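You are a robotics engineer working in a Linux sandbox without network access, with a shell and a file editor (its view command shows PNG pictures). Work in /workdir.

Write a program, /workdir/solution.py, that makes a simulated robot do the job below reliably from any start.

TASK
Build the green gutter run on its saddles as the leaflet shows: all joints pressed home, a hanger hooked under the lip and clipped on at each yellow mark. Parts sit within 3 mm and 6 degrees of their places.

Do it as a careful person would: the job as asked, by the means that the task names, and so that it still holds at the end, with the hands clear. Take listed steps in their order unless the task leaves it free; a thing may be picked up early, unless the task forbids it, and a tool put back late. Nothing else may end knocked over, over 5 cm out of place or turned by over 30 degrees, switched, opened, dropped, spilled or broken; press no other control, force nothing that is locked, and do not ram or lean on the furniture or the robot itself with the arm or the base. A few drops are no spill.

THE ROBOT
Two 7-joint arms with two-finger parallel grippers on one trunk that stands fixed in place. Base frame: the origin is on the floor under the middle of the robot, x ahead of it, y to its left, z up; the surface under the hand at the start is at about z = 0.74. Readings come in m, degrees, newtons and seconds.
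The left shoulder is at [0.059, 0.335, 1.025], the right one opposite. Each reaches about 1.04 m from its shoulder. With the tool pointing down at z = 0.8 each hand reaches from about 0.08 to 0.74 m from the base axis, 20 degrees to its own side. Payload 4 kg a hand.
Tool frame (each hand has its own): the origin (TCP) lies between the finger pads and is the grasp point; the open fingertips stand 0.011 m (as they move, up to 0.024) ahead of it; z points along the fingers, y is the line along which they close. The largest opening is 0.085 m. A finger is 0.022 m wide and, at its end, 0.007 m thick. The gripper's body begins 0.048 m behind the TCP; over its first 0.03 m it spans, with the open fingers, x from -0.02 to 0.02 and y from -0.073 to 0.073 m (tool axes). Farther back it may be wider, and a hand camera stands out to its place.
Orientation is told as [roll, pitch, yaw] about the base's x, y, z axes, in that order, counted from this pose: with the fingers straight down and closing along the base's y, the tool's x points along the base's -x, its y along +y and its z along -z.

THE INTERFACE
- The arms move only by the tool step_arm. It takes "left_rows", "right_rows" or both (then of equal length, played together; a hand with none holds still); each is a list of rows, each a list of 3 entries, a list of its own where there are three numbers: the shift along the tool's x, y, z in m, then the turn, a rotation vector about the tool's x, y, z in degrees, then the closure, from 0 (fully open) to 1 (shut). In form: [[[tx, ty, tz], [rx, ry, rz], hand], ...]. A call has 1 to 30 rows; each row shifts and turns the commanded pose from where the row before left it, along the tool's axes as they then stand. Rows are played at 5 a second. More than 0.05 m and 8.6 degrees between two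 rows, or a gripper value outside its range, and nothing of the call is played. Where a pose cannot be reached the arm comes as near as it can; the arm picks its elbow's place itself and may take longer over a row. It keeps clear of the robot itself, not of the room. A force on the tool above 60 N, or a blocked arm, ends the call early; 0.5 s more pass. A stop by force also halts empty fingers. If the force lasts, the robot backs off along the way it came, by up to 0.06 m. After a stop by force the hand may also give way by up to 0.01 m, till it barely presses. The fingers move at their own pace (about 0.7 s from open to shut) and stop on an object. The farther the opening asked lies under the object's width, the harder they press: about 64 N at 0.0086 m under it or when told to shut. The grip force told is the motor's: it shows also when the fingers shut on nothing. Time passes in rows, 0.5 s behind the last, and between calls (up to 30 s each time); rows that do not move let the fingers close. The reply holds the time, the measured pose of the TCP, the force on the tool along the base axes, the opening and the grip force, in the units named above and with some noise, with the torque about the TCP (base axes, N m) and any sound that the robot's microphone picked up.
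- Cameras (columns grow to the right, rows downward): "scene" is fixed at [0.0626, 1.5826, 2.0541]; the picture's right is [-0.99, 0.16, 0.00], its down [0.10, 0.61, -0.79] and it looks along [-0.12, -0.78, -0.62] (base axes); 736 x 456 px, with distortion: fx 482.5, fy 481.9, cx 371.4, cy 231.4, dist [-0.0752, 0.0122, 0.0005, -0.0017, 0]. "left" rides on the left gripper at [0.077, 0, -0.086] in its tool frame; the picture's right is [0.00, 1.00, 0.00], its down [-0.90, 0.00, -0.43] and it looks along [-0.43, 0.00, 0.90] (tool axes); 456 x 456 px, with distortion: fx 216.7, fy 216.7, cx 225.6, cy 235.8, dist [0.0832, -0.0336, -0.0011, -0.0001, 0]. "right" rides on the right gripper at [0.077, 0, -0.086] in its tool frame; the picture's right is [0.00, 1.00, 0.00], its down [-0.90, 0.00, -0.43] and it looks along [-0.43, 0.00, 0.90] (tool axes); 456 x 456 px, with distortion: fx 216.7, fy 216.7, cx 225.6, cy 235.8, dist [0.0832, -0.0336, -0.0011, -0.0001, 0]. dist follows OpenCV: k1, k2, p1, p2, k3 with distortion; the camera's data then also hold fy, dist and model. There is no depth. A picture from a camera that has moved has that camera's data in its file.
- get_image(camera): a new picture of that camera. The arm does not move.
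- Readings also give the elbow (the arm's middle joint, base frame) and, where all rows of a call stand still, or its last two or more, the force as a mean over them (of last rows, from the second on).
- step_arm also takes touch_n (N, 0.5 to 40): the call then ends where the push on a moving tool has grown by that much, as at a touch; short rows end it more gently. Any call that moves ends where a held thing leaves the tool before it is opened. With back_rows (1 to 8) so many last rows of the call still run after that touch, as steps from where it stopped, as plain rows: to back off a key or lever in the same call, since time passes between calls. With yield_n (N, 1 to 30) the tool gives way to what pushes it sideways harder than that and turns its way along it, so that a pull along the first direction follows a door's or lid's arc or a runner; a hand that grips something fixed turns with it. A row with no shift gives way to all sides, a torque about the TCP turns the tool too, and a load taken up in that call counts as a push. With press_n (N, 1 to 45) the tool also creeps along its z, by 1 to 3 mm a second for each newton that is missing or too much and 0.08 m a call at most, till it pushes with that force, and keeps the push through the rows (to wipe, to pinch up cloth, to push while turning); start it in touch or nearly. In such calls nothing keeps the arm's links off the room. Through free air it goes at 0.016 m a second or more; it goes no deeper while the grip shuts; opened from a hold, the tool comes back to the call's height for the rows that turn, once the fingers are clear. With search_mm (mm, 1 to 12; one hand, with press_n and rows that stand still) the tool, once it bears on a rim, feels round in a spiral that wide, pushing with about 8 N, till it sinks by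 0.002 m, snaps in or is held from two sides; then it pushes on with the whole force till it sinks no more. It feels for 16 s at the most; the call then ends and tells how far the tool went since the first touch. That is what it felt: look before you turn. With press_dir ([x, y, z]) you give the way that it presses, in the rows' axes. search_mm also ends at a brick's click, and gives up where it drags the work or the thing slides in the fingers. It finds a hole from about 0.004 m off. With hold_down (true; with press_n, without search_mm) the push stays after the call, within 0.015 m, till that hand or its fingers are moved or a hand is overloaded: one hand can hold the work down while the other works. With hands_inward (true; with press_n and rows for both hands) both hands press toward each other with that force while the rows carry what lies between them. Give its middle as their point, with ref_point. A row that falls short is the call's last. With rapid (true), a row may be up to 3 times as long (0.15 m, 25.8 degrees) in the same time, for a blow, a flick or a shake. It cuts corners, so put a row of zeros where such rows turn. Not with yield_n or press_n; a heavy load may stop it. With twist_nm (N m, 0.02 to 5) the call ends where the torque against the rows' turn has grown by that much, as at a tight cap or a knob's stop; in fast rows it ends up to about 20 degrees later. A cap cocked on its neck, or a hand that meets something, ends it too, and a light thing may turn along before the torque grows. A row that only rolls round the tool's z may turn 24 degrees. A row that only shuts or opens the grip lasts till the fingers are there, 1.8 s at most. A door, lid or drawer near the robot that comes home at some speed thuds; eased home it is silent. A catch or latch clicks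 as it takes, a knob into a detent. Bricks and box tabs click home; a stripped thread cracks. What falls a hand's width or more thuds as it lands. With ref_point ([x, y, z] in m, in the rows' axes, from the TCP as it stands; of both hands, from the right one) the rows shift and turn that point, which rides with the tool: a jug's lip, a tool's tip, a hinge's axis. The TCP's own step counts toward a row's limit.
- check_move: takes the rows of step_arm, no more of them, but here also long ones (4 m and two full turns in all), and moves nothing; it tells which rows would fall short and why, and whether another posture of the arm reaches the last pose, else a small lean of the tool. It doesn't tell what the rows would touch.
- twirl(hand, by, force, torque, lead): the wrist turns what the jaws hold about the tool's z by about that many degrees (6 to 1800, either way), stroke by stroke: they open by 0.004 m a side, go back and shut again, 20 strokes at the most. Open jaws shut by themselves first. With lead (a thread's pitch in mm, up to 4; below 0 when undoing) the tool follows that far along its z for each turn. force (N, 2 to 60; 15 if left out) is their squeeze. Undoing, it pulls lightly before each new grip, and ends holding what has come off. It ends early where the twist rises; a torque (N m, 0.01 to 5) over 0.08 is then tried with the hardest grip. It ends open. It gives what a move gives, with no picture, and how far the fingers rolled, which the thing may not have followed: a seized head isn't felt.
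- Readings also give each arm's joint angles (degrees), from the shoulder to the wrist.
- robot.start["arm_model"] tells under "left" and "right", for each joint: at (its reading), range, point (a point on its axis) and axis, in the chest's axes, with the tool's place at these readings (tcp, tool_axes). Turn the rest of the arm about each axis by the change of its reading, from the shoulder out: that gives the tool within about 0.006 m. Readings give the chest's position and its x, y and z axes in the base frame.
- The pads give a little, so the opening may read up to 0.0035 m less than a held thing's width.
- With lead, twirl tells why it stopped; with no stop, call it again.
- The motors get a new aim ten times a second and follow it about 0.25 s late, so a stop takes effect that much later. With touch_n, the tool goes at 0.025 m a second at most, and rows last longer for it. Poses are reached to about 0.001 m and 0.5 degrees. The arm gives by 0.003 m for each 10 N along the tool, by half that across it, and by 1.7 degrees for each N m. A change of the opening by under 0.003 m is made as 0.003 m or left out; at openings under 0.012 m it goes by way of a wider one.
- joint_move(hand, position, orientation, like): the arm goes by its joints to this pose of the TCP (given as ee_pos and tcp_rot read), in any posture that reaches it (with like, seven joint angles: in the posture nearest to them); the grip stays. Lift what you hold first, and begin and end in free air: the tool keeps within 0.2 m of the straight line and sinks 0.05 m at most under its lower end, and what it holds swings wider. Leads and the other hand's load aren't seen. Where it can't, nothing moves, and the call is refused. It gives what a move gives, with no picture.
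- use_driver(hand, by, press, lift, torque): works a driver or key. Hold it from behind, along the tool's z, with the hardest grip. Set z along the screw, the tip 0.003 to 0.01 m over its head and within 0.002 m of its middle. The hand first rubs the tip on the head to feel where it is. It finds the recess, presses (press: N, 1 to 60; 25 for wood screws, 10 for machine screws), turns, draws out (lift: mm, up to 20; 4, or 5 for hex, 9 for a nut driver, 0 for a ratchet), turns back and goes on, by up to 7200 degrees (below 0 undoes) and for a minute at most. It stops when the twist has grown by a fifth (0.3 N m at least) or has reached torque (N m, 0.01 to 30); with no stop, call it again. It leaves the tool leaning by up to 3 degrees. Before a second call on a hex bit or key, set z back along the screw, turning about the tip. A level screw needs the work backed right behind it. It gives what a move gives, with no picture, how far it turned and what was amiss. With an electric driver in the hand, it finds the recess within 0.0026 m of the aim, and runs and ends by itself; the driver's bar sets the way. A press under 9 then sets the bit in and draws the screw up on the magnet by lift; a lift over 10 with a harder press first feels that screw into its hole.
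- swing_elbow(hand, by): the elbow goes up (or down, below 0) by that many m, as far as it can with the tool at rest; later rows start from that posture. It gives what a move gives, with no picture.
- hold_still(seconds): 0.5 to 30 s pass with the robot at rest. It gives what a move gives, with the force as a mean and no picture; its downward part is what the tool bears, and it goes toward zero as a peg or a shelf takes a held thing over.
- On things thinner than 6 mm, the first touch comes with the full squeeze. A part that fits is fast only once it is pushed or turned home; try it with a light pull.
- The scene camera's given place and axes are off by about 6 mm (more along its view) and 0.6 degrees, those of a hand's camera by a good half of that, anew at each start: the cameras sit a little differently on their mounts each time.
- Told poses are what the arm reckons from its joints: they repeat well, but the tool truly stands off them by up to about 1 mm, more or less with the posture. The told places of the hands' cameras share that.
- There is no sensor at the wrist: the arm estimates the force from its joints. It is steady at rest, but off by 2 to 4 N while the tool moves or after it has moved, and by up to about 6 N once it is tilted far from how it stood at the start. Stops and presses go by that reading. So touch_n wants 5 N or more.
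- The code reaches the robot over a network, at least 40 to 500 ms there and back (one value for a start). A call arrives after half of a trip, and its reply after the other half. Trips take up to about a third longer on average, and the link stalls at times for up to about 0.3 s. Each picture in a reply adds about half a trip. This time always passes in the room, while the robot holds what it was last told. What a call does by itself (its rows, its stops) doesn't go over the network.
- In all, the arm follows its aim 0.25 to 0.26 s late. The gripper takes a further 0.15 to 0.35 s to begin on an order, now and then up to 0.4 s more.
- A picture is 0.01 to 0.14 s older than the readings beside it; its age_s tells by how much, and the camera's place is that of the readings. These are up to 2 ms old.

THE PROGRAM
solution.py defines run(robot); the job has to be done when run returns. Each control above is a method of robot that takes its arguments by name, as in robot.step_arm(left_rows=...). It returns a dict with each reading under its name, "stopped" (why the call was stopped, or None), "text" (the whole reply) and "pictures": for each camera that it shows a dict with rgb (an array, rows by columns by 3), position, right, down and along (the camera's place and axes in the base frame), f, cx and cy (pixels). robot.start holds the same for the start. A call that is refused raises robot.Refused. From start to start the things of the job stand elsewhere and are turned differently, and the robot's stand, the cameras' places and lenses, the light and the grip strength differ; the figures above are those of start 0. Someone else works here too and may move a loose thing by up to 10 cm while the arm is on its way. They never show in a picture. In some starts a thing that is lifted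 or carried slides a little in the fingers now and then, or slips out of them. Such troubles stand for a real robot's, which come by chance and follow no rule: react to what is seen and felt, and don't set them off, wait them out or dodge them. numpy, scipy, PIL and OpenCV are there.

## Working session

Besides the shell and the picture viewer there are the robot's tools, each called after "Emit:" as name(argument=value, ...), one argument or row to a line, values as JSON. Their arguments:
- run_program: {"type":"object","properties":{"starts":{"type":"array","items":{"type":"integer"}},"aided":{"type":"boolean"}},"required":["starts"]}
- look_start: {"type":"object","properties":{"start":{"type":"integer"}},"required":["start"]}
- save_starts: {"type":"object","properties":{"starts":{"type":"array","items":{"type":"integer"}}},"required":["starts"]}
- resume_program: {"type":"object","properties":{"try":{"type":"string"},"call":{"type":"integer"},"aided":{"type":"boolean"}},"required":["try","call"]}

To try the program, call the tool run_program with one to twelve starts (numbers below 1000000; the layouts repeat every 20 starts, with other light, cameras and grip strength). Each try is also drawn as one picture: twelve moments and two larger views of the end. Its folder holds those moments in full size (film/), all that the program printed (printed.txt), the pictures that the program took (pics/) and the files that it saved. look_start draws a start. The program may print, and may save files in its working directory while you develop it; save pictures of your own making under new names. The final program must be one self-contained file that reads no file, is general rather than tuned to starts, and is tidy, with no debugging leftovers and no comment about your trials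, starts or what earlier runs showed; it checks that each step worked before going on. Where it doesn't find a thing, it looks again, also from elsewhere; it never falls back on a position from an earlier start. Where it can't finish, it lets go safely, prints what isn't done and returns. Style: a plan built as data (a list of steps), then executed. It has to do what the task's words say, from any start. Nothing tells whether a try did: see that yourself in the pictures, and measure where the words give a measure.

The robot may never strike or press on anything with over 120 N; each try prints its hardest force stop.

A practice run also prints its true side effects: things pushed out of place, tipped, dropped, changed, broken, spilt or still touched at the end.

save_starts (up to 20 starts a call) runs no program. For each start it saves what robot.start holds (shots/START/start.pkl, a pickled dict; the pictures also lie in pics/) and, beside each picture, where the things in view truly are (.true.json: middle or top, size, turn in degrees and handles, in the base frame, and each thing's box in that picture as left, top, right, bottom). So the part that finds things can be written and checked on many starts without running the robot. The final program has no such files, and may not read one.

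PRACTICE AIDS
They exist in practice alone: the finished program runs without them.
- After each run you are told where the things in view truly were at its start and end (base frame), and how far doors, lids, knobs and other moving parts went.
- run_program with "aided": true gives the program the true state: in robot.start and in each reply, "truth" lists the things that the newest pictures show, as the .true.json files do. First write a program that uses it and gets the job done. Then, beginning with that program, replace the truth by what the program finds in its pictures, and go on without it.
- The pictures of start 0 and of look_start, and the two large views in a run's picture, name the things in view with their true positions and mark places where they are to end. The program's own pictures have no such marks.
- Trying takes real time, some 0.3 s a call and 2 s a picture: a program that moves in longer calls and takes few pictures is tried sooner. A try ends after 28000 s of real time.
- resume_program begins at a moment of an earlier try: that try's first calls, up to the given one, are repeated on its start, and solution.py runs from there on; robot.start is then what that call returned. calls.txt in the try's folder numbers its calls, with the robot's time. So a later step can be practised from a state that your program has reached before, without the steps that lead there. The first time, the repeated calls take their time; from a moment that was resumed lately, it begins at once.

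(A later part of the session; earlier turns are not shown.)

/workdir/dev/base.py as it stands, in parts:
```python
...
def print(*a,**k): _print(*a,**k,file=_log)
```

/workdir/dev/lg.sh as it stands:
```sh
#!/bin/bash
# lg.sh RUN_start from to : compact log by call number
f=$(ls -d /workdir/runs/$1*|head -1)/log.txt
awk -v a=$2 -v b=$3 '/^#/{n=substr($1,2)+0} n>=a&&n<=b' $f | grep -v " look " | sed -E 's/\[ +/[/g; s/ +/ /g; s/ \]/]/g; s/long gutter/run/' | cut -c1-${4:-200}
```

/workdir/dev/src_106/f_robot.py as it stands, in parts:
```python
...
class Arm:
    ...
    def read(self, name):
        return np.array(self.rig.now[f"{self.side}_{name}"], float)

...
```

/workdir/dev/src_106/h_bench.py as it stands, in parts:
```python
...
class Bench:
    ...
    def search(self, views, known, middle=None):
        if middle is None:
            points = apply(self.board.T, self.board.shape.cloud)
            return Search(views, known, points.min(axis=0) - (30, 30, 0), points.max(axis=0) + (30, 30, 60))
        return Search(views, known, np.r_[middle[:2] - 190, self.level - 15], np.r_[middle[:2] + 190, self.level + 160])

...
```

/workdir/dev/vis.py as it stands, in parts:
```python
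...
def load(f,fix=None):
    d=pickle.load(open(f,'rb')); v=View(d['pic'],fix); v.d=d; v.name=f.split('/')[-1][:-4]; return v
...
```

```bash
cd /workdir && cat > /tmp/t8.py <<'E'
import glob,re,pickle,numpy as np
rows=[]
for f in sorted(glob.glob('runs/*/log.txt'))[::-1]:
    if int(f[5:8])<86: break
    s=open(f).read(); mk=re.findall(r'marks \[([^\]]*)\]',s)
    if not mk or '=== press on the left cap' not in s: continue
    marks=[float(x) for x in mk[-1].split()]; ys={0:[],1:[],2:[]}
    n0=int(re.search(r'=== press the outlet into its hole \(state (\d+)\)',s)[1])
    for v in glob.glob(f[:-7]+'v*.pkl'):
        if int(v.split('/v')[-1][:-4])<n0: continue
        T=pickle.load(open(v,'rb'))['truth'] or []
        l=next((u for u in T if 'long' in u['name']),None)
        for u in T:
            if l and 'hanger' in u['name']:
                y=1000*(u['centre'][1]-l['centre'][1]); ys[int(np.argmin(np.abs(y-np.array([-265,-75,115]))))].append(y)
    if all(ys.values()):
        y=[np.mean(ys[k]) for k in range(3)]; rows.append((*marks,*y)); print(f[5:8],f[14:-8],np.round(np.array(marks)-(-265,-75,115),1),np.round(np.array(y)-(-265,-75,115),1),end=' | ' if len(rows)%2 else '\n')
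R=np.array(rows); print(); print(R.mean(0).round(1),R.std(0).round(2),(R[:,3:]-R[:,:3]).std(0).round(2))
E
python3 /tmp/t8.py; dev/lg.sh 107_start650 130 172 150
```

```text
107 657 [ 0.3 -0.2 -0.1] [ 0.8 -1.  -0.5] | 107 650 [0.6 0.6 0.5] [-1.1 -2.9 -1. ]
107 649 [0.3 0.6 0.5] [-0.8  1.1 -0.9] | 107 644 [ 0.4 -0.3  0. ] [ 0.6 -0.8 -0.4]
107 643 [0.9 0.1 0.2] [-1.9  0.1 -1.7] | 107 632 [0.2 0.4 0.2] [-0.2  0.8 -0.2]
104 617 [ 0.3 -0.3 -0.2] [-0.1 -0.4 -0.2] | 104 609 [1.1 0.9 0. ] [ 0.   1.  -1.3]
104 603 [ 0.3 -0.2 -0.1] [0. 1. 0.] | 104 600 [1.6 1.2 0.2] [ 0.  0. -2.]
104 510 [0.5 0.4 0. ] [ 0.9  0.1 -1.1] | 100 434 [ 0.  -0.5  0. ] [ 0.9 -1.   0.8]
100 433 [0.6 1.  0.5] [ 0.9 -1.  -0.9] | 100 432 [0.8 0.4 0. ] [ 0.  1. -2.]
100 424 [0.9 0.1 0.2] [-0.8 -0.8 -1. ] | 100 423 [0.3 0.3 0. ] [ 1.5  2.5 -0.9]
100 415 [0.8 0.  0. ] [ 0.8 -1.  -0.4] | 098 416 [ 0.3 -0.3 -0.1] [-2.  -1.  -0.9]
098 412 [0.  0.1 0.4] [ 0.9  1.  -0.1] | 098 410 [ 0.4 -0.1 -0.1] [ 1.  -0.  -0.2]
098 409 [0.5 0.7 0.3] [-0.8  1.   0. ] | 098 406 [ 0.8  0.  -0.3] [-0.7  0.3 -1. ]
097 400 [0.2 0.  0.2] [-0.4 -2.7 -0.7] | 088 326 [0.9 0.  0. ] [ 1.2  0.  -0.8]
088 325 [1.  0.3 0.2] [ 1.5  0.5 -0.2] | 088 324 [ 0.1 -0.3  0. ] [ 2.2 -1.2  0.6]
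088 323 [0.8 0.7 0.2] [ 0.8  0.5 -1. ] | 088 322 [0.8 0.  0. ] [-0.8  2.  -1. ]
087 333 [ 0.3 -0.6  0. ] [ 1.6 -1.3 -0.2] | 087 321 [0.9 0.  0.2] [ 0.2 -0.  -0.8]
087 320 [ 0.5  0.4 -0.1] [1.3 0.3 0.8] | 087 319 [ 0.8 -0.1  0.1] [ 0.8  1.6 -0.6]
087 318 [ 0.6 -0.1  0. ] [ 0.8 -0.6 -0. ] | 087 317 [0.4 0.1 0.4] [1. 1. 1.]

[-264.4  -74.8  115.1 -264.7  -75.   114.4] [0.34 0.42 0.2  0.98 1.18 0.71] [1.1  1.16 0.75]
#130 [255] R[-6.7 -266.5 141.9][0.3 -15.8 179.9] F[-1 0 2] w40.8 d0.5 
#131 [257] R[-6.8 -266.5 141.9][0.3 -15.8 179.9] F[-1 0 2] w0.0 d0.1 
#132 [258] R[54.6 -266.5 134.4][-0.1 -15. 179.5] F[0 1 1] w0.0 d0.3 
#133 [260] R[55.3 -266.9 114.5][-0.1 -15.4 179.5] F[0 -2 6] w0.0 d3.9 
--- press_down ['right', <function Job.press_clip.<locals>.<lambda> at 0x7f058eb03a60>] real 504
#134 [261] R[55.5 -266.8 114.3][-0.1 -15.6 179.5] F[-2 -2 12] w0.0 d7.7 
#135 [262] R[57. -266.7 114.][-0.1 -15.9 179.5] F[-2 -3 18] w0.0 d11.6 
#136 [263] R[58. -266.8 113.9][-0.1 -16.4 179.4] F[-2 -3 23] w0.0 d15.6 
#137 [264] R[55.5 -266.8 114.3][-0.1 -15.4 179.5] F[-1 -1 5] w0.0 d3.8 
#138 [266] R[39.5 -266.8 169.1][-0.1 -15.1 179.5] F[1 -1 -3] w0.0 d3.0 
=== hook and clip on hanger 2 (state 138)
--- put_hanger [1] real 519
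--- take [] real 519
#139 [269] R[-89.3 -550.9 249.3][0.1 0. 180.1] F[0 0 -1] w0.0 d1.0 
#140 [274] L[-170.3 -85.9 36.6][-0. -14.9 179.9] F[-2 0 -2] w85.2 d0.8 
 fit 0.75 n194 hanger [-162.9 -85.9 -16.4] [0. -0. 0.] moved[-0.7 0.2 0.] err[0.1 -0.9 -1.4] y-90.0 t1
#142 [276] L[-170.1 -85.8 35.7][-0. -14.9 179.9] F[1 0 -1] w39.6 d0.9 
#143 [277] L[-168.5 -85. 33.][-0. -14.9 179.9] F[-1 0 -1] w39.6 d1.5 
#144 [278] L[-169.1 -86.6 34.2][0.1 -15. 180.5] F[-1 1 -4] w39.6 d1.0 
#145 [280] L[-158.8 -86.4 -6.4][0.1 -15. 180.4] F[0 -1 1] w39.6 d0.8 
#146 [282] L[-158.8 -86.4 -6.3][0.1 -15. 180.4] F[0 -1 1] w21.9 d0.9 
#148 [287] L[9.9 -76.6 162.9][-0.1 -45.2 180.] F[-1 1 0] w21.9 d1.5 
 follow 0.84 [0.6 -0.4 -0.1] hanger [11. -76.6 151.5] [-0.2 -30.2 0.] err[-0. -0.6 -1.5] y-90.0 t31
 fit 0.54 n161 run [-0. 0.5 44.3] [0. -0. -0.3] moved[1.3 2.2 0.] err[-0. 0.5 -0.7] y-90.0 t0
#150 [288] L[11.8 -73.1 161.4][-0.1 -45.1 180.] F[0 2 -2] w21.9 d1.3 
#151 [289] L[12.6 -73.5 162.5][-0.1 -45.3 179.4] F[-3 1 -2] w21.9 d0.5 
 follow 0.84 [-0.3 0.5 0.1] hanger [14.3 -73.4 151.4] [0.4 -30.4 -0.7] err[0.3 -0.4 -1.6] y-91.0 t31
 fit 0.56 n161 run [0.5 0.4 44.3] [0. -0. -0.1] moved[0.5 -0.2 0.] err[0.5 0.4 -0.7] y-90.0 t0
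#153 [291] L[12.7 -74.5 162.8][0. -44.6 180.] F[-1 1 -1] w21.9 d1.0 
#154 [292] L[12.5 -74.6 161.7][-0. -44.6 180.] F[-1 0 -2] w21.9 d0.7 
#155 [293] L[6.4 -74.1 114.9][-0.1 -45. 180.] F[1 1 1] w21.9 d1.1 
 follow 0.83 [0.1 -0. -0.] hanger [8. -74.1 103.7] [-0.2 -30. 0.] err[1. -0.1 -1.3] y-90.0 t31
 fit 0.50 n51 run [0.9 -0.1 44.3] [0. -0. -0.1] moved[0.4 -0.5 0.] err[0.9 -0.1 -0.7] y-90.0 t0
#157 [295] L[7.1 -74.2 116.6][-0.1 -45. 180.] F[0 1 -1] w21.9 d0.6 
#158 [296] L[-9.2 -74.6 117.4][-0.1 -44.8 179.4] F[2 -1 3] w21.9 d0.3 
 follow 0.81 [0.4 -0.2 -0.1] hanger [-7.9 -74.5 105.8] [0.4 -29.8 -0.7] err[0.1 -0.5 -1.2] y-91.0 t30
 fit 0.58 n92 run [0.9 -0.1 44.3] [0. -0. -0.2] moved[-0.1 0. 0.] err[0.9 -0.1 -0.7] y-90.0 t1
#160 [300] L[-3.1 -75. 106.5][0.1 -30. 179.6] F[2 0 0] w21.9 d1.0 
 follow 0.89 [-0.2 0.2 0.] hanger [-4.7 -74.9 95.2] [0.3 -15. -0.4] err[0.3 -0.9 -1.8] y-91.0 t16
 fit 0.65 n133 run [-0.7 0.7 44.3] [0. -0. -0.3] moved[-1.6 0.8 -0.] err[1.3 -0.3 -1.7] y-90.0 t2
#162 [301] L[-4.8 -74. 106.3][-0. -30.2 179.7] F[4 -1 -2] w21.9 d1.0 
#163 [303] L[0.4 -73.3 99.5][0. -22.9 179.5] F[3 -1 1] w21.9 d0.8 
#164 [304] L[5.3 -73.8 97.3][-0.1 -19.3 179.6] F[0 0 6] w21.9 d2.3 
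#165 [306] L[7.1 -74.2 93.5][0.1 -14.9 179.7] F[0 -3 7] w21.9 d3.0 
#166 [307] L[7.3 -74.2 93.][0. -14.6 179.7] F[-1 -2 14] w21.9 d7.4 
#167 [308] L[7. -74. 92.9][-0.2 -14.3 179.3] F[0 -4 3] w21.9 d0.4 
#168 [309] L[7. -74. 92.8][0.3 -14.4 179.3] F[0 0 2] w39.6 d0.4 
#169 [311] L[-5.1 -73.4 141.5][0.3 -14.4 179.3] F[1 -2 -1] w39.6 d1.0 
#170 [312] L[-5.1 -73.4 141.6][0.3 -14.4 179.3] F[2 -2 -1] w0.0 d0.1 
#171 [314] L[56.4 -74.1 135.2][-0.3 -15.1 179.8] F[0 -2 1] w0.0 d0.6 
#172 [316] L[56.6 -74. 115.3][-0.2 -15.2 179.8] F[-2 3 8] w0.0 d4.7 
--- press_down ['left', <function Job.press_clip.<locals>.<lambda> at 0x7f057921a480>] real 618
```

```bash
cd /workdir; ls; wc -l src/*.py; cmp solution.py dev/final_108.py && echo same; ls runs | tail -20
```

```text
__pycache__
build.sh
dev
pics
runs
shots
solution.py
src
start0
tab.py
tab.txt
tab2.py
    89 src/a_base.py
   175 src/b_shapes.py
   141 src/c_camera.py
   249 src/d_fit.py
   140 src/e_search.py
   234 src/f_robot.py
   108 src/g_parts.py
   295 src/h_bench.py
   332 src/i_hands.py
   470 src/j_steps.py
  2233 total
same
104_start510
104_start600
104_start603
104_start609
104_start612
104_start617
105_start612
106_start612
107_start632
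107_start643
107_start644
107_start649
107_start650
107_start657
108_start512
108_start513
108_start514
108_start515
108_start516
108_start517
```

```bash
cd /workdir; cat src/j_steps.py
```

```text
# ---------------------------------------------------------------- the steps

SIDE = 15.0  # from the TCP to the flat side of the open gripper
SADDLE = -238.0  # the near face of the short gutter's first saddle
HARDEST = 54  # the most that a joint is pressed with
ATTEMPTS = 5  # at each step
HOOKING = [(-30, 110, 30), (-36, 64, 30), (-47, 63.5, 30), (-52, 65, 30), (-56.5, 67, 22), (-59, 67.5, 15),
           (-58, 67.5, 8), (-55, 67, 4), (-54, 67, 0)]  # the way of a hanger's heel: x, z and tilt


def hanger_place(y, x, z, tilt):
    """A hanger whose heel, the foot of its hook, is at this place, with its back end raised by the tilt."""
    return at(x, y, z) @ turn("y", -tilt) @ at(58.5, 0, -6)


class Job(Handling):

    # ---- pressing

    def along(self, arm, by):
        """The arm's aim, shifted along the run."""
        return at(*(by * self.long.T[:3, 1])) @ arm.aim

    def end_post(self, arm, yaw, end, gap):
        """Where the side of an open gripper stands square before an end of the run."""
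        return self.long.T @ at(8, end + arm.sign * (SIDE + gap), -5) @ down(yaw)

    def stand_by(self, arm, yaw, end):
        arm.jaws(OPEN)
        self.travel(arm, at(z=125) @ self.end_post(arm, yaw, end, 13))
        if self.track_run([self.rig.look(arm)]) < GLIMPSED and arm is self.left:
            raise Trouble("the long gutter is not where it should be")
        post = self.end_post(arm, yaw, end, 13)
        arm.go(at(z=125) @ post, at(z=30) @ post, speed=100)
        if arm.go(post, touch_n=14, may_stop=True):
            raise Trouble("something is in the way at the gutter's end")
        arm.tare()
        self.posted.append(arm)

    def squeeze(self, part, share=1.0, square=(), most=HARDEST):
        """Both hands press toward each other, harder and harder, until a part snaps home. Returns whether it did.

        With a share under 1, the right hand takes only that much of the push and a saddle the rest.
        The hands that are to stay square work against the tilt that the push gives them."""
        arms, attitudes = self.rig.arms, {arm: arm.aim[:3, :3] for arm in square}
        span = self.left.T[1, 3] - self.right.T[1, 3]
        try:
            for want in range(5, most + 1, 4):
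                if self.rig.snaps or self.left.T[1, 3] - self.right.T[1, 3] < span - 22:
                    break
                pushes = vec(*(arm.sign * arm.force @ self.long.T[:3, 1] for arm in arms))
                steps = (0.7 * (want * vec(1, share) - (pushes if share < 1 else pushes.mean()))).clip(-3, 4)
                # An arm that lags far behind its aim soon counts as blocked, so the last push is a brief one.
                last = most == HARDEST and (want > most - 4 or max(apart(arm.T, arm.aim)[0] for arm in arms) > 32)
                if last:
                    steps = max(most - pushes[0], 8) * vec(1, share ** 0.5)
                goals = {arm: self.along(arm, -arm.sign * step) for arm, step in zip(arms, steps.clip(None, 20))}
                for arm, attitude in attitudes.items():
                    goals[arm] = goals[arm] @ screw(0.7 * unscrew(pose(rotation=arm.T[:3, :3].T @ attitude)))
                ways = {arm: [T] for arm, T in goals.items()}
                if self.rig.go(ways, speed=100 if last else 15, pause=2, may_stop=True) or last:
                    break
        finally:
            if self.rig.snaps:
                self.join(part)
            self.rig.go({arm: [arm.T] for arm in self.rig.arms}, speed=40, pause=2, may_stop=True)
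        return part in self.run

    def press_home(self, arm, part, **how):
        """Lifts a sleeve that has come in low till it bears the gutter's end, which sets its height, and presses it on.

        Returns whether it snapped."""
        for _ in range(3):
            arm.go(at(z=4.5) @ arm.aim, speed=10)
            if self.squeeze(part, **how):
                return True
        return False

    def press_down(self, arm, is_home):
        """Presses straight down, harder and harder, until a part is home. Returns whether it is."""
        start = arm.aim
        for _ in range(14):
            if is_home() or arm.force[2] > HARDEST or arm.go(at(z=-4) @ arm.aim, speed=25, may_stop=True):
                break
        home = is_home()
        arm.go(start, speed=60, may_stop=True)
        return home

    def join(self, part):
        """Counts a part as fixed to the run."""
        part.T = self.long.T @ part.seat
        self.run.append(part)
        self.rig.snaps = 0
        for arm in self.rig.arms:
            arm.load, arm.trail = None, []

    def lies_at(self, part, place, within):
        if part.T is None:
            self.seek(part)
        return part.shape.gap(part.T, self.long.T @ place) < within

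    # ---- the leaflet's steps

    def put_joiner(self, joiner):
        """The joiner is held by its lip, and a saddle backs its floor against the other hand's push."""
        left, right = self.rig.arms
        self.take([joiner], [right], [joiner.seat])
        self.stand_by(left, 90, LONG)
        self.bring(right, at(0, -38, -2) @ joiner.seat)
        left.go(self.end_post(left, 90, LONG, 0), speed=20)
        self.slide_on(right, at(z=-2) @ joiner.seat)
        self.shift_run(SADDLE + JOINER + 4 - (inv(self.board.T) @ self.long.T @ joiner.seat)[1, 3])
        if not self.press_home(right, joiner, share=0.53):
            raise Trouble("the joiner does not snap")
        # The press leaves a strain in the grip that can spring the joint; it is let out while the joint is kept shut.
        left.go(self.along(left, -7), speed=15)
        self.let_go(right)
        self.withdraw(right)
        left.go(self.along(left, 17), speed=20)
        self.place_run(self.long.T @ at(y=-2))
        self.raise_hands()

    def shift_run(self, by):
        """Both hands, which have the run between them, slide it along its saddles."""
        self.rig.go({arm: [self.along(arm, by)] for arm in self.rig.arms}, speed=30, pause=2)
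        self.place_run(self.long.T @ at(y=by))

    def slide_on(self, arm, place):
        """Slides the held part along the run into its place, against the other hand.

        Where its rim catches, it is drawn back and tried a little to one side."""
        clear, goal = arm.aim, self.tool_for(arm, place)
        for x, z in ((0, 0), (2, 0), (-2, 0), (0, 2), (2, 2), (-2, 2), (0, -2)):
            aside = at(*self.long.T[:3, :3] @ (x, 0, z))
            arm.go(*([aside @ clear] if x or z else []), aside @ goal, speed=20, pause=2)
            held_apart = sum(hand.sign * (hand.T[1, 3] - hand.aim[1, 3]) for hand in self.rig.arms)
            if held_apart < 7:
                if x or z:
                    arm.go(goal, speed=10)
                return
            arm.go(aside @ clear, speed=30)
        raise Trouble(f"the {arm.load.name} catches on the way in")

    def put_short(self, short):
        left, right = self.rig.arms
        if not self.lies_at(short, at(y=-4) @ short.seat, 6):
            self.take([short], [right], [short.seat])
            self.stand_by(left, 90, LONG)
            astray = inv(self.board.T @ self.home) @ self.long.T
            saddled = inv(astray) @ at(y=astray[1, 3] - 38) @ short.seat
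            self.bring(right, at(z=16) @ saddled)
            right.go(self.tool_for(right, at(z=1.5) @ saddled), touch_n=8, may_stop=True)
            if not self.lies_at(short, saddled, 5):
                raise Trouble("the short gutter does not sink into its saddles")
            right.go(self.tool_for(right, at(0, -36, 1) @ short.seat), speed=20)
            left.go(self.end_post(left, 90, LONG, 0), speed=20)
            self.slide_on(right, at(0, -2, 0.5) @ short.seat)
            self.let_go(right)
            self.withdraw(right)
        else:
            self.stand_by(left, 90, LONG)
            left.go(self.end_post(left, 90, LONG, 0), speed=20)
        end = (inv(self.long.T) @ short.T)[1, 3] - SHORT
        self.stand_by(right, 270, end)
        right.go(self.end_post(right, 270, end, 0), speed=20)
        self.shift_run(2 - (inv(self.board.T @ self.home) @ self.long.T)[1, 3])
        if not self.squeeze(short):
            raise Trouble("the short gutter does not snap")
        self.rig.go({arm: [self.along(arm, arm.sign * 10)] for arm in self.rig.arms}, speed=30)
        self.raise_hands()

    def read_marks(self):
        for lean, y in ((-35, 0), (-25, 0), (-35, -160), (-35, 160)):
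            arm = self.left if y > 0 else self.right
            self.travel(arm, self.viewpoint(arm, apply(self.long.T, (40, y - 257 * (y == 0), 0)), (0, lean, 180), 220))
            views = [self.rig.look(arm)]
            self.track_run(views)
            for gutter in (self.long, self.named("short gutter")):
                for mark in yellow_marks(gutter, views, self.without(gutter)):
                    mark += (inv(self.long.T) @ gutter.T)[1, 3]
                    if all(abs(mark - known) > 20 for known in self.marks):
                        self.marks = sorted([*self.marks, mark])
            if len(self.marks) == 3:
                return
        raise Trouble("the three yellow marks are not found")

    def put_hanger(self, number):
        y = self.marks[number]
        way = [hanger_place(y, *point) for point in HOOKING]
        hangers = [part for part in self.loose if part.name == "hanger"]
        strayed = [part for part in hangers if part.last_seen is not None]
        arm = self.take(strayed[:1] or hangers, self.rig.arms, [way[0], way[-1]])
        hanger = arm.load
        hanger.seat = hanger_place(y, -55, 67.5, 0)
        self.bring(arm, way[0])
        arm.go(self.tool_for(arm, way[1]), speed=60)
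        self.aim_at(arm, way[1])
        arm.go(*(self.tool_for(arm, place) for place in way[2:4]), speed=20, pause=0)
        self.sight(arm)
        arm.go(*(self.tool_for(arm, place) for place in way[3:6]), speed=20, spin=10, pause=0)
        self.sight(arm)
        if np.linalg.norm(arm.force) > 12:
            raise Trouble("the hanger's hook does not go under the lip")
        for place in way[5:]:
            arm.creep(self.tool_for(arm, place), speed=20, spin=10)
        arm.creep(at(z=-5) @ arm.aim, speed=25)
        arm.go(arm.T, speed=40)
        self.let_go(arm)
        self.press_clip(arm, hanger)

    def press_clip(self, arm, hanger):
        """Presses a hooked hanger's clip down over the back wall with the shut fingertips, which feel its height."""
        hanger.T = self.long.T @ hanger.seat
        top = hanger.T @ at(61, 0, 30) @ leaning(15) @ at(z=-fingertip(0))
        self.withdraw(arm, 50)
        arm.jaws(0)
        arm.settle(at(z=20) @ top, speed=100)
        arm.tare()
        arm.go(at(z=-4) @ top, speed=25)
        clipped = self.press_down(arm, lambda: arm.force[2] > 18 and abs(arm.T[2, 3] - top[2, 3]) < 2.5)
        self.withdraw(arm, 60)
        if not clipped:
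            hanger.lose()
            raise Trouble("the hanger does not clip on")
        self.join(hanger)

    def carry_inward(self, arm):
        """Takes a round part low over the board to the gutter's front: lifted near an edge, it could fall off."""
        x, y, z = (inv(self.long.T) @ arm.load.T)[:3, 3]
        if z > BOARD_TOP + 20 or np.hypot(x + 105, y - HOLE[1]) < 70:
            return
        relief, highest = Relief(self.without(arm.load), 6), arm.aim[2, 3] + 45
        clear_of_run = [at(*self.long.T[:3, :3] @ (-160 - x, 0, 8)) @ arm.aim] if x > -140 else []
        at_front = [self.tool_for(arm, at(front, HOLE[1], BOARD_TOP + 8)) for front in (-105, -120, -140)]
        for goals in clear_of_run, at_front:
            for goal in filter(arm.reaches, goals):
                if relief.room(apply(goal, arm.bulk)) > 6 and all(T[2, 3] < highest for T in self.way(arm, goal)):
                    self.travel(arm, goal)
                    break

    def lower_into(self, arm, heights):
        """Lowers the held part, by sight, through these heights over its seat and on till it is borne."""
        part = arm.load
        self.carry_inward(arm)
        self.travel(arm, self.tool_for(arm, at(z=heights[0]) @ part.seat))
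        for height in heights[1:]:
            self.aim_at(arm, at(z=height) @ part.seat)
        arm.go(self.tool_for(arm, part.seat), touch_n=9, may_stop=True)
        arm.go(arm.T, speed=20)
        if not self.lies_at(part, part.seat, 13):
            raise Trouble(f"the {part.name} does not go in")

    def put_outlet(self, outlet):
        if not self.lies_at(outlet, outlet.seat, 8):
            arm = self.take([outlet], self.rig.arms, [outlet.seat])
            self.lower_into(arm, (125, 90, 36))
            self.let_go(arm, 66)
            outlet.T = self.long.T @ outlet.seat
            arm.go(outlet.T @ at(z=70) @ down(180), speed=60)
        else:
            arm = min(self.rig.arms, key=lambda arm: arm.stretch(outlet.T @ down(180)))
            self.travel(arm, outlet.T @ at(z=150) @ down(180))
        arm.jaws(44)
        arm.go(outlet.T @ at(z=65) @ down(180), speed=60)
        arm.tare()
        arm.go(outlet.T @ at(z=33 + fingertip(44)) @ down(180), speed=25)
        if not self.press_down(arm, lambda: self.rig.snaps > 0):
            outlet.lose()
            raise Trouble("the outlet does not snap")
        self.join(outlet)
        self.withdraw(arm, 100)
        self.check_run()  # a fingertip that slides off the flange takes the run along

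    def put_strainer(self, strainer):
        if not self.lies_at(strainer, strainer.seat, 4):
            arm = self.take([strainer], self.rig.arms, [strainer.seat])
            self.lower_into(arm, (115, 70, 28))
            self.let_go(arm, 68)
            self.withdraw(arm)
            agree = fit([strainer], [self.rig.look(arm)], self.things, vec(2, 2, 5, 4, 4, 0.1))
            if agree < SEEN or not self.lies_at(strainer, strainer.seat, 5):
                strainer.lose()
                raise Trouble("the strainer is not seen in the outlet")
        self.join(strainer)

    def carry_cap(self, arm):
        """Takes a cap to the run's end so low that, should it slip, it meets the board before it leaves the pads."""
        cap = arm.load
        place = at(0, arm.sign * 45, -2) @ cap.seat
        for _ in range(4):
            stand, way = arm.aim, self.way(arm, self.tool_for(arm, place))
            if arm.go(*way, touch_n=9, may_stop=True):
                arm.go(way[0], speed=30)
            else:
                self.sight_across(arm)
                if cap.shape.gap(arm.held, inv(arm.grip.tool)) < 10:
                    arm.trail = []
                    return
                stand = self.long.T @ at(z=cap.slot[2, 3] + 2) @ place @ arm.grip.tool
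            arm.go(at(z=-2) @ stand, touch_n=7, may_stop=True)
            self.let_go(arm, 13)
            arm.settle(stand, speed=30)
            self.grasp(cap, arm, arm.grip, stand)
        raise Trouble(f"the {cap.name} keeps sliding in the fingers")

    def press_cap(self, arm):
        """Presses a held cap on, while the other hand backs the run. If it does not snap, it is drawn back."""
        cap, other = arm.load, arm.other
        if arm is self.left:
            end = self.named("short gutter").seat[1, 3] - SHORT
            self.stand_by(other, 90, end)
            other.go(self.end_post(other, 90, end, 0), speed=20)
        else:
            self.hold(other, cap_grips(self.named("left cap")))
        arm.settle(self.tool_for(arm, at(0, arm.sign * 22, -2) @ cap.seat), speed=40, spin=10)
        arm.tare()
        self.slide_on(arm, at(0, arm.sign * 1.5, -2) @ cap.seat)
        low = arm.T[2, 3]
        snapped = self.press_home(arm, cap, square=[arm], most=45)
        arm.go(at(z=low + 3 - arm.T[2, 3]) @ arm.aim, speed=10)
        if snapped:
            self.let_go(arm, 15)
        else:
            arm.go(self.tool_for(arm, at(0, arm.sign * 45, 1) @ cap.seat), speed=30)
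        if arm is self.left:
            other.go(self.along(other, -10), speed=30)
        else:
            other.jaws(15)
        return snapped

    def put_cap(self, cap):
        arm = self.take([cap], [self.left if cap.name == "left cap" else self.right], [cap.seat])
        for _ in range(3):  # it may slide in the fingers after it has been looked at
            self.carry_cap(arm)
            if self.press_cap(arm):
                return self.raise_hands()
            self.posted = []
            self.withdraw(arm.other)
        raise Trouble(f"the {cap.name} does not snap")

    def carry_run(self, goal):
        """Both hands, which hold the run, take it to a pose in step with each other."""
        start, six = self.long.T, unscrew(inv(self.long.T) @ goal)
        shares = np.linspace(0, 1, int(self.long.shape.gap(start, goal) / 3) + 2)[1:]
        moves = [start @ screw(share * six) @ inv(start) for share in shares]
        self.rig.go({arm: [move @ arm.aim for move in moves] for arm in self.rig.arms}, pause=0)
        self.place_run(goal)

    def centre_run(self, within=1.2):
        """Sets the run back where the long gutter lay at first, with a hand on the back wall near each end."""
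        for leeway in (0, 0.5, 1, 1.5):
            self.inspect()
            home = self.board.T @ self.home
            if max(part.shape.gap(part.T, home @ inv(self.long.T) @ part.T) for part in self.run) < within + leeway:
                return
            far = (-310, -225) if self.named("short gutter") in self.run else ()
            for arm, ys in (self.left, (70, 0, -30) if far else (140, 70, 0)), (self.right, far or (-95,)):
                cap = self.named(f"{arm.side} cap")
                self.hold(arm, wall_grips(ys) + (cap_grips(cap) if cap in self.run else []))
            goals = {arm: home @ inv(self.long.T) @ arm.T for arm in self.rig.arms}
            if self.off_saddles:  # it has to go over their cheeks
                lifted = at(z=max(8, 16 + home[2, 3] - self.long.T[2, 3])) @ self.long.T
                for T in lifted, at(z=14) @ home, at(z=3) @ home:
                    self.carry_run(T)
            for _ in range(5):
                for arm in goals:
                    arm.aim = arm.T
                self.rig.go({arm: [T] for arm, T in goals.items()}, speed=15, spin=10, pause=2)
                if max(apart(arm.T, T)[0] for arm, T in goals.items()) < 0.7:
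                    break
            self.place_run(home)
            self.release_run()
        raise Trouble("the run does not come to lie in its place")

    def stand_clear(self):
        """Backs both hands out and lays down what they hold."""
        for arm in sorted(self.rig.arms, key=lambda arm: bool(arm.load)):
            if arm.load:
                arm.retrace()
            elif arm.trail:
                arm.aim = arm.T
                arm.jaws(max(arm.width, 18))
                self.withdraw(arm)
        if self.home is not None:
            self.raise_hands()
        for arm in self.rig.arms:
            if arm.load:
                self.put_down(arm)
            arm.jaws(OPEN)

    def count_losses(self):
        """After a joint has come apart: finds the part that has to be put on again."""
        views = self.inspect()
        ends = [part for part in self.run[1:] if part.slot is not None]
        gone = [cap for cap in ends if fit([cap], views, self.things, vec(1, 1, 1, 1, 1, 1)) < SEEN]
        for part in gone or [part for part in self.run if part.name in ("joiner", "short gutter")][-1:]:
            self.run.remove(part)
            part.lose()
        self.rig.snaps = self.rig.pops = 0

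    def recover(self):
        """Makes ready for another attempt: the hands empty, the run on its saddles."""
        self.stand_clear()
        if self.rig.pops:
            self.count_losses()
        if self.home is not None:
            self.centre_run(6)


@dataclass
class Step:
    what: str
    action: Callable
    part: str = None  # the part that it puts on the run
    number: int = None  # which hanger
    failures: int = 0
    finished: bool = False

    def done(self, job):
        if self.part is None:
            return self.finished
        return sum(part.name == self.part for part in job.run) > (self.number or 0)

    def carry_out(self, job):
        arguments = [] if self.part is None else [job.named(self.part) if self.number is None else self.number]
        self.action(job, *arguments)
        if job.rig.pops:
            raise Trouble("a joint has come apart")
        self.finished = True


def plan():
    return [Step("find the board and the parts", Job.survey),
            Step("press the joiner onto the long gutter", Job.put_joiner, "joiner"),
            Step("press the short gutter into the joiner", Job.put_short, "short gutter"),
            Step("find the yellow marks", Job.read_marks),
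            *(Step(f"hook and clip on hanger {number + 1}", Job.put_hanger, "hanger", number) for number in range(3)),
            Step("press the outlet into its hole", Job.put_outlet, "outlet"),
            Step("set the strainer into the outlet", Job.put_strainer, "strainer"),
            Step("press on the left cap", Job.put_cap, "left cap"),
            Step("press on the right cap", Job.put_cap, "right cap"),
            Step("set the run in its place on the saddles", Job.centre_run)]


def execute(job, steps):
    """Carries out the steps in their order; after a trouble it goes on with the first one that is not done."""
    troubled, refused = False, job.rig.robot.Refused
    while todo := [step for step in steps if not step.done(job)]:
        step = todo[0]
        if step.failures == ATTEMPTS:
            with suppress(Trouble, refused):
                job.stand_clear()
            print("not done:", "; ".join(step.what for step in todo))
            return
        try:
            if troubled:
                job.recover()
            else:
                step.carry_out(job)
            troubled = False
        except (Trouble, refused) as trouble:
            print(f"{step.what}: {trouble}")
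            troubled = True
            step.failures += 1
    print("the gutter run is built")


def run(robot):
    execute(Job(robot), plan())
```

```bash
cd /workdir; cat src/i_hands.py
```

```text
# ---------------------------------------------------------------- taking, carrying and laying down

STEEPEST = 60  # the most that a hand leans to turn a part over


class Handling(Bench):

    @property
    def loose(self):
        return [part for part in self.parts if part not in self.run]

    def fits(self, room, T, grip, closed=None, margin=3):
        """Whether the hand has room to come in along its fingers to a tool pose, and to shut there."""
        for width, back in (closed or grip.width, 0), *((grip.opening, back) for back in (0, 15, 30, 50, 75, 110, 160)):
            points = apply(T @ at(z=-back), hand_shape(round(width)).cloud)
            if points[:, 2].min() < self.level - 10 or room.touches(points, 2.5 if closed else margin):
                return False
        return apply(inv(self.board.T), points)[:, 0].max() < 200

    def shun(self, T):
        """A cost that keeps a grip that has failed from being tried again at once."""
        return 40 * sum(far < 10 and angle < 20 for far, angle in (apart(T, miss) for miss in self.misses))

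    def choose(self, parts, arms, places):
        """A part, hand and grip with room to take the part and reach to bring it to these places on the run."""
        options = []
        for part in parts:
            for rank, grip in enumerate(part.grips):
                for twin in part.twins(15):
                    T = twin @ grip.tool
                    poses = [T, T @ at(z=-50), *(self.long.T @ place @ grip.tool for place in places)]
                    cost = rank + sum(apart(T, poses[-1])) / 30 + self.shun(T)
                    options += [(cost + max(map(arm.stretch, poses)) / 30, part, twin, arm, grip)
                                for arm in arms if lean_of(T) < 50 and all(map(arm.reaches, poses))]
        rooms = {part: Room(self.without(part)) for part in parts}
        for margin in (20, 12, 3) if parts[0].shape.is_cage else (3,):  # with room to spare, it can be carried low
            for _, part, twin, arm, grip in sorted(options, key=lambda option: option[0]):
                if self.fits(rooms[part], twin @ grip.tool, grip, margin=margin):
                    part.T = twin
                    return part, arm, grip
        return None

    def above(self, T):
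        """The tool pose, back along the fingers, at which the open hand is over everything."""
        relief, points = Relief(self.things, 8), hand_shape(85).cloud
        poses = [T @ at(z=-back) for back in range(45, 250, 15)]
        return next((B for B in poses if relief.room(apply(B, points)) > 12), poses[-1])

    def look_again(self, part, arm, grip):
        """Brings the hand over a part for a last look. Returns False if the part is no longer where it was."""
        arm.jaws(OPEN)
        before, views = part.T, []
        normal = part.T[:3, 1] * -np.sign(part.shape.middle[1])
        attitudes = [None, (0, -25, 180)]
        if part.slot is not None and abs(normal[2]) < 0.5:  # from above, a standing cap is seen only edge on
            attitudes = [(lean * normal[1], -lean * normal[0], 180) for lean in (-30, 30)]
        for attitude in attitudes:
            over = self.viewpoint(arm, part.middle, attitude, 190) if attitude else self.above(part.T @ grip.tool)
            self.travel(arm, over)
            views.append(self.rig.look(arm))
            if fit([part], views, self.things, vec(4, 4, 0.1, 0.3, 0.3, 4), reaches=(9, 5, 3, 2)) > SEEN:
                if part.shape.is_round:
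                    part.T = spun_like(part.T, before)
                return part.shape.gap(before, part.T) < 5
            part.T = before
        self.misses.append(part.T @ grip.tool)
        part.lose()
        return False

    def pick(self, part, arm, grip):
        """Grips a part. Returns False if it is no longer where it was."""
        if not self.look_again(part, arm, grip):
            return False
        T = part.T @ grip.tool
        if apart(arm.T, T)[1] > 8 or np.hypot(*(inv(T) @ arm.T)[:2, 3]) > 15:
            self.travel(arm, self.above(T))
        arm.jaws(grip.opening)
        arm.settle(T @ at(z=-42), speed=80)
        self.grasp(part, arm, grip, T, blocked=arm.go(T, touch_n=14, may_stop=True))
        self.lift_off(arm)
        return True

    def grasp(self, part, arm, grip, T, blocked=None):
        """Shuts the fingers on a part, with the tool at this pose, and checks by their opening that they have it."""
        if not blocked:
            arm.jaws(grip.shut)
        if blocked or abs(arm.width - grip.width) > (3.5 if grip.width > 2 else 1.7) or arm.width < 0.8:
            arm.jaws(grip.opening)
            self.misses.append(T)
            part.lose()
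            raise Trouble(f"the fingers missed the {part.name}")
        off = unscrew(inv(arm.T) @ T) * (1, 0, 1, 0, 1, 0)  # the pads centre the part and turn it square to them
        arm.load, arm.grip, arm.held, arm.likeness = part, grip, screw(off) @ inv(grip.tool), None
        part.T, arm.trail = arm.T @ arm.held, []

    def draw_in(self, arm):
        """Moves a part that has just been gripped at the board's edge inward, so that it cannot topple off there."""
        part, relief = arm.load, Relief(self.without(arm.load), 4)
        middle = apply(inv(self.board.T), part.middle)[:2]
        inward = self.board.T[:3, :2] @ (middle.clip(*np.transpose([BOARD_X, BOARD_Y]) + [[32], [-32]]) - middle)
        for shift in (share * inward for share in (1, 0.8, 0.6, 0.4)):
            if np.linalg.norm(shift) > 3 and relief.room(apply(at(*shift) @ arm.T, arm.bulk)) > -3:
                lifted = at(z=3) @ arm.aim  # dragged by its foot, it would tilt between the pads
                arm.go(lifted, at(*shift) @ lifted, touch_n=11, may_stop=True)
                return

    def draw_out(self, arm):
        """Slides a part that has just been gripped out from under whatever overhangs it."""
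        others = self.without(arm.load) if arm.load.slot is None else self.without(arm.load, self.board)
        room, points = Room(others), apply(arm.T, arm.bulk[::2])

        def scrape(shift):
            aside = np.linspace((0, 0, 7), (*shift, 7), int(np.linalg.norm(shift) / 3) + 2)
            path = np.r_[aside, np.linspace((*shift, 7), (*shift, 140), 45)]
            return np.sum((4 - room.distances(points + path[:, None], 4).min(axis=0)) ** 2) + np.linalg.norm(shift) / 2

        if scrape((0, 0)) > 4:
            x, y = self.long.T[:2, :2].T
            shifts = [far * (np.cos(a) * x + np.sin(a) * y) for far in (0, 8, 20, 36, 45, 80)
                      for a in np.arange(8 if far else 1) * np.pi / 4]
            arm.go(at(z=7) @ arm.aim, at(*min(shifts, key=scrape), 7) @ arm.aim, speed=40)

    def lift_off(self, arm):
        """Notes how a part just gripped looks in the hand: before it can slide, unless it is hidden there."""

        def in_view(lift):
            eye = apply(arm.T, EYE)
            rays = apply(arm.load.T, arm.load.shape.cloud[::5]) - eye
            return np.mean(cast(eye + (0, 0, lift), rays, self.without(arm.load))[1] < 0.95) < 0.15

        wanted = arm.load.slot is None  # a cap is looked at by the other hand
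        if wanted and in_view(0):
            arm.likeness = Likeness(self.rig.look(arm), arm.load)
        self.draw_in(arm)
        self.draw_out(arm)
        if wanted and arm.likeness is None:
            arm.go(at(z=next(filter(in_view, range(0, 120, 10)), 120) + 10) @ arm.aim, speed=100)
            arm.likeness = Likeness(self.rig.look(arm), arm.load)
        arm.trail = []

    def take(self, parts, arms, places):
        """Takes one of these parts so that it can be brought to these places; returns the hand that has it."""
        for _ in range(10):
            for part in parts:
                if part.T is None:
                    self.seek(part)
            choice = self.choose(parts, arms, places)
            if choice is None:
                self.free_up(parts[0])
            elif self.pick(*choice):
                return choice[1]
        raise Trouble(f"the {parts[0].name} cannot be taken")

    def tool_for(self, arm, place):
        """The tool pose that has the held part at this place in the long gutter's frame."""
        return self.long.T @ place @ inv(arm.held)

    def bring(self, arm, place):
        """Carries the held part to a place by the run, and sets it there by sight."""
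        self.travel(arm, self.tool_for(arm, place))
        self.aim_at(arm, place)

    def aim_at(self, arm, place):
        for _ in range(3):
            self.sight(arm)
            off = arm.load.shape.gap(arm.load.T, self.long.T @ place)
            arm.aim = arm.T
            arm.settle(self.tool_for(arm, place), speed=30, spin=10)
            if off < 3:
                break
        arm.tare()

    def let_go(self, arm, opening=None):
        arm.load = None
        arm.jaws(opening or arm.grip.opening)

    def hold(self, arm, grips):
        """Takes hold of the run with the first of these grips that the hand can reach."""
        room = Room(self.things)
        grip = next((grip for grip in grips if arm.reaches(at(z=60) @ self.long.T @ grip.tool)
                     and self.fits(room, self.long.T @ grip.tool, grip, 14)), None)
        if grip is None:
            raise Trouble(f"the {arm.side} hand finds no hold on the run")
        arm.jaws(grip.opening)
        self.travel(arm, self.above(self.long.T @ grip.tool))
        arm.settle(self.long.T @ grip.tool @ at(z=-48), speed=80)
        if arm.go(self.long.T @ grip.tool, touch_n=14, may_stop=True):
            raise Trouble("the fingers met something at the run")
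        arm.jaws(0)
        arm.tare()
        self.posted.append(arm)

    def release_run(self):
        for arm in self.posted:
            arm.jaws(18)
        for arm in self.posted:
            self.withdraw(arm)
            arm.jaws(OPEN)
        self.posted = []

    # ---- laying down and turning over

    def free_spots(self, part):
        """The roomiest places on the board's front strip."""
        points = np.concatenate([apply(inv(self.board.T) @ thing.T, thing.shape.cloud) for thing in self.without(part)])
        spots = np.array([(x, y) for x in (-165, -150, -180) for y in range(-480, 290, 15)], float)
        room = cKDTree(points[points[:, 2] > BOARD_TOP + 3, :2]).query(spots)[0].clip(None, 90)
        far = np.abs(spots - (-165, apply(inv(self.board.T), part.middle)[1])) @ (0.7, 0.04)
        chosen = []
        for spot in spots[np.argsort(far - room)]:
            if len(chosen) < 7 and all(np.linalg.norm(spot - other) > 40 for other in chosen):
                chosen.append(spot)
        return chosen

    def restings(self, part, tool):
        """The ways to hold a part so that it falls into one of its rests when let go, as cost and orientation.

        tool is the tool's pose in the part's frame. The orientation is None for a cap's slot."""
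        for rank, (rest, basin) in enumerate(part.rests):
            lean, axis = lean_of(rest @ tool), unit(np.cross((0, 0, -1), (rest @ tool)[:3, 2]))
            for tilt in {max(lean - most, 0) for most in (45, STEEPEST)}:
                for heading in (0, 30, -30, 60, -60, 90, -90, 135, -135, 180) if tilt <= basin else ():
                    cost = 150 * rank + 1.5 * tilt + (lean - tilt) / 2 + abs(heading) / 5
                    if part.slot is None or rank:
                        yield cost, turn("z", heading) @ screw(np.r_[0, 0, 0, -np.radians(tilt) * axis]) @ rest
                    elif heading == 0:
                        yield cost, None

    def landing(self, part, arm, grip, orientation, spots, room):
        """The tool pose with which a hand can lay a part down in this orientation, if there is one."""
        if orientation is None:
            places = [self.board.T @ at(x) @ part.slot for x in (0, -45, 30)]
        else:
            middle, low = apply(orientation, part.shape.middle), apply(orientation, part.shape.cloud)[:, 2].min()
            places = [self.board.T @ at(*(spot - middle[:2]), BOARD_TOP - low) @ orientation for spot in spots]
        for place in places:
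            T, points = place @ grip.tool, apply(place, part.shape.cloud[::3])
            if (arm.reaches(T) and arm.reaches(T @ at(z=-70)) and arm.reaches(at(z=60) @ T)
                    and (orientation is None or not room.touches(points + (0, 0, 13), 12))
                    and self.fits(room, T, grip)):
                return T
        return None

    def set_down(self, arm, T):
        """Lowers the held part till the board bears it, feeling for the gap of a slot, and lets go."""
        part, place = arm.load, T @ arm.held
        standing = part.slot is not None and place[2, 2] > 0.9
        self.travel(arm, at(z=55) @ T, sag=35)
        if standing and arm.grip not in part.grips:
            self.sight_swing(arm)
            T = place @ inv(arm.held)
            arm.settle(at(z=30) @ T, speed=60)
        arm.go(at(z=-2) @ T, touch_n=7, may_stop=True)
        if standing and arm.T[2, 3] > T[2, 3] + 9:
            arm.feel_for_gap()
        arm.go(arm.T, speed=20)
        self.let_go(arm)
        part.lose()
        self.withdraw(arm, 90)

    def put_down(self, arm):
        """Lays down what a hand holds, as well as its grip allows."""
        part, spots, room = arm.load, self.free_spots(arm.load), Room(self.without(arm.load))
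        grip = Grip(inv(arm.held), arm.grip.opening, arm.grip.shut, arm.grip.width)
        as_held = inv(self.board.T) @ pose(rotation=part.T[:3, :3])
        for _, orientation in [*sorted(self.restings(part, grip.tool), key=lambda entry: entry[0]), (0, as_held)]:
            T = self.landing(part, arm, grip, orientation, spots, room)
            if T is not None:
                return self.set_down(arm, T)
        return self.set_down(arm, at(z=-Relief(self.without(part)).room(apply(arm.T, arm.bulk))) @ arm.T)

    def relay(self, part):
        """Takes a part any way it can be taken and lays it down in a better way. Returns False if there is none."""
        room, whole_room, spots = Room(self.without(part)), Room(self.things), self.free_spots(part)
        options = [(cost + lean_of(T) / 2 + grip.weakness(part.shape) + self.shun(T), twin, grip, orientation)
                   for twin in part.twins(45) for grip in part.pinches for T in [twin @ grip.tool]
                   if lean_of(T) <= STEEPEST and grip.weakness(part.shape) < 90
                   for cost, orientation in self.restings(part, grip.tool)]
        free = {}
        for _, twin, grip, orientation in sorted(options, key=lambda option: option[0]):
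            T, key = twin @ grip.tool, (id(twin), grip)
            for arm in sorted(self.rig.arms, key=lambda arm: -arm.sign * T[1, 3]):
                if not (arm.reaches(T) and arm.reaches(T @ at(z=-70))):
                    continue
                if key not in free:
                    free[key] = self.fits(room, T, grip) and self.fits(whole_room, T, grip, grip.width + 8)
                landing = self.landing(part, arm, grip, orientation, spots, room) if free[key] else None
                if landing is not None and arm.can_pass(at(z=120) @ T, T, at(z=60) @ T, at(z=60) @ landing, landing):
                    part.T = twin
                    if self.pick(part, arm, grip):
                        self.set_down(arm, landing @ inv(grip.tool) @ inv(arm.held))
                    return True
        return False

    def nudge(self, part):
        """Moves a part that lies in the gutter to the middle between two hangers. Returns False if it lies elsewhere.

        The fingertips push it from behind, or where a hanger leaves no room for that, draw it along from above."""
        x, y, z = apply(inv(self.long.T), part.middle)
        if len(self.marks) < 3 or abs(x) > 60 or z < 0:
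            return False
        gap = int(y > self.marks[1])
        arm = self.left if gap else self.right
        goal, room = np.mean(self.marks[gap:gap + 2]), np.diff(self.marks)[gap] / 2 - 32
        side, on_top = np.sign(y - goal), abs(y - goal) + 38 > room
        start = vec(np.clip(x, -5, 22), goal + side * min(abs(y - goal) + 55, room), 0)
        T = self.long.T @ at(*start) @ at(z=24 + fingertip(20)) @ down(270)
        self.hold(arm.other, wall_grips((-310, -225) if gap else (70, 0)))
        arm.jaws(20)
        self.travel(arm, self.above(T))
        arm.settle(at(z=45) @ T, speed=80)
        on_top &= bool(arm.go(T, touch_n=6, may_stop=True))
        way = self.long.T[:3, :3] @ (vec(HOLE[0], goal + side * (-5 if on_top else 38), 0) - start)
        arm.go(at(*way) @ arm.aim, speed=20, may_stop=True, **({"press_n": 8} if on_top else {"touch_n": 14}))
        self.withdraw(arm, 90)
        self.release_run()
        part.lose()
        return True

    def free_up(self, part):
        """Lays a part so that it can be taken, or else moves a neighbour out of the way."""
        room = Room([part])
        near = [other for other in self.loose if other is part or other.T is not None and other.slot is None
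                and room.touches(apply(other.T, other.shape.cloud), 70)]
        for other in sorted(near, key=lambda other: np.linalg.norm(other.middle - part.middle)):
            if self.relay(other) or self.nudge(other):
                self.check_run()
                if other.T is None:
                    self.seek(other)
                return
        raise Trouble(f"there is no way to take the {part.name}")
```

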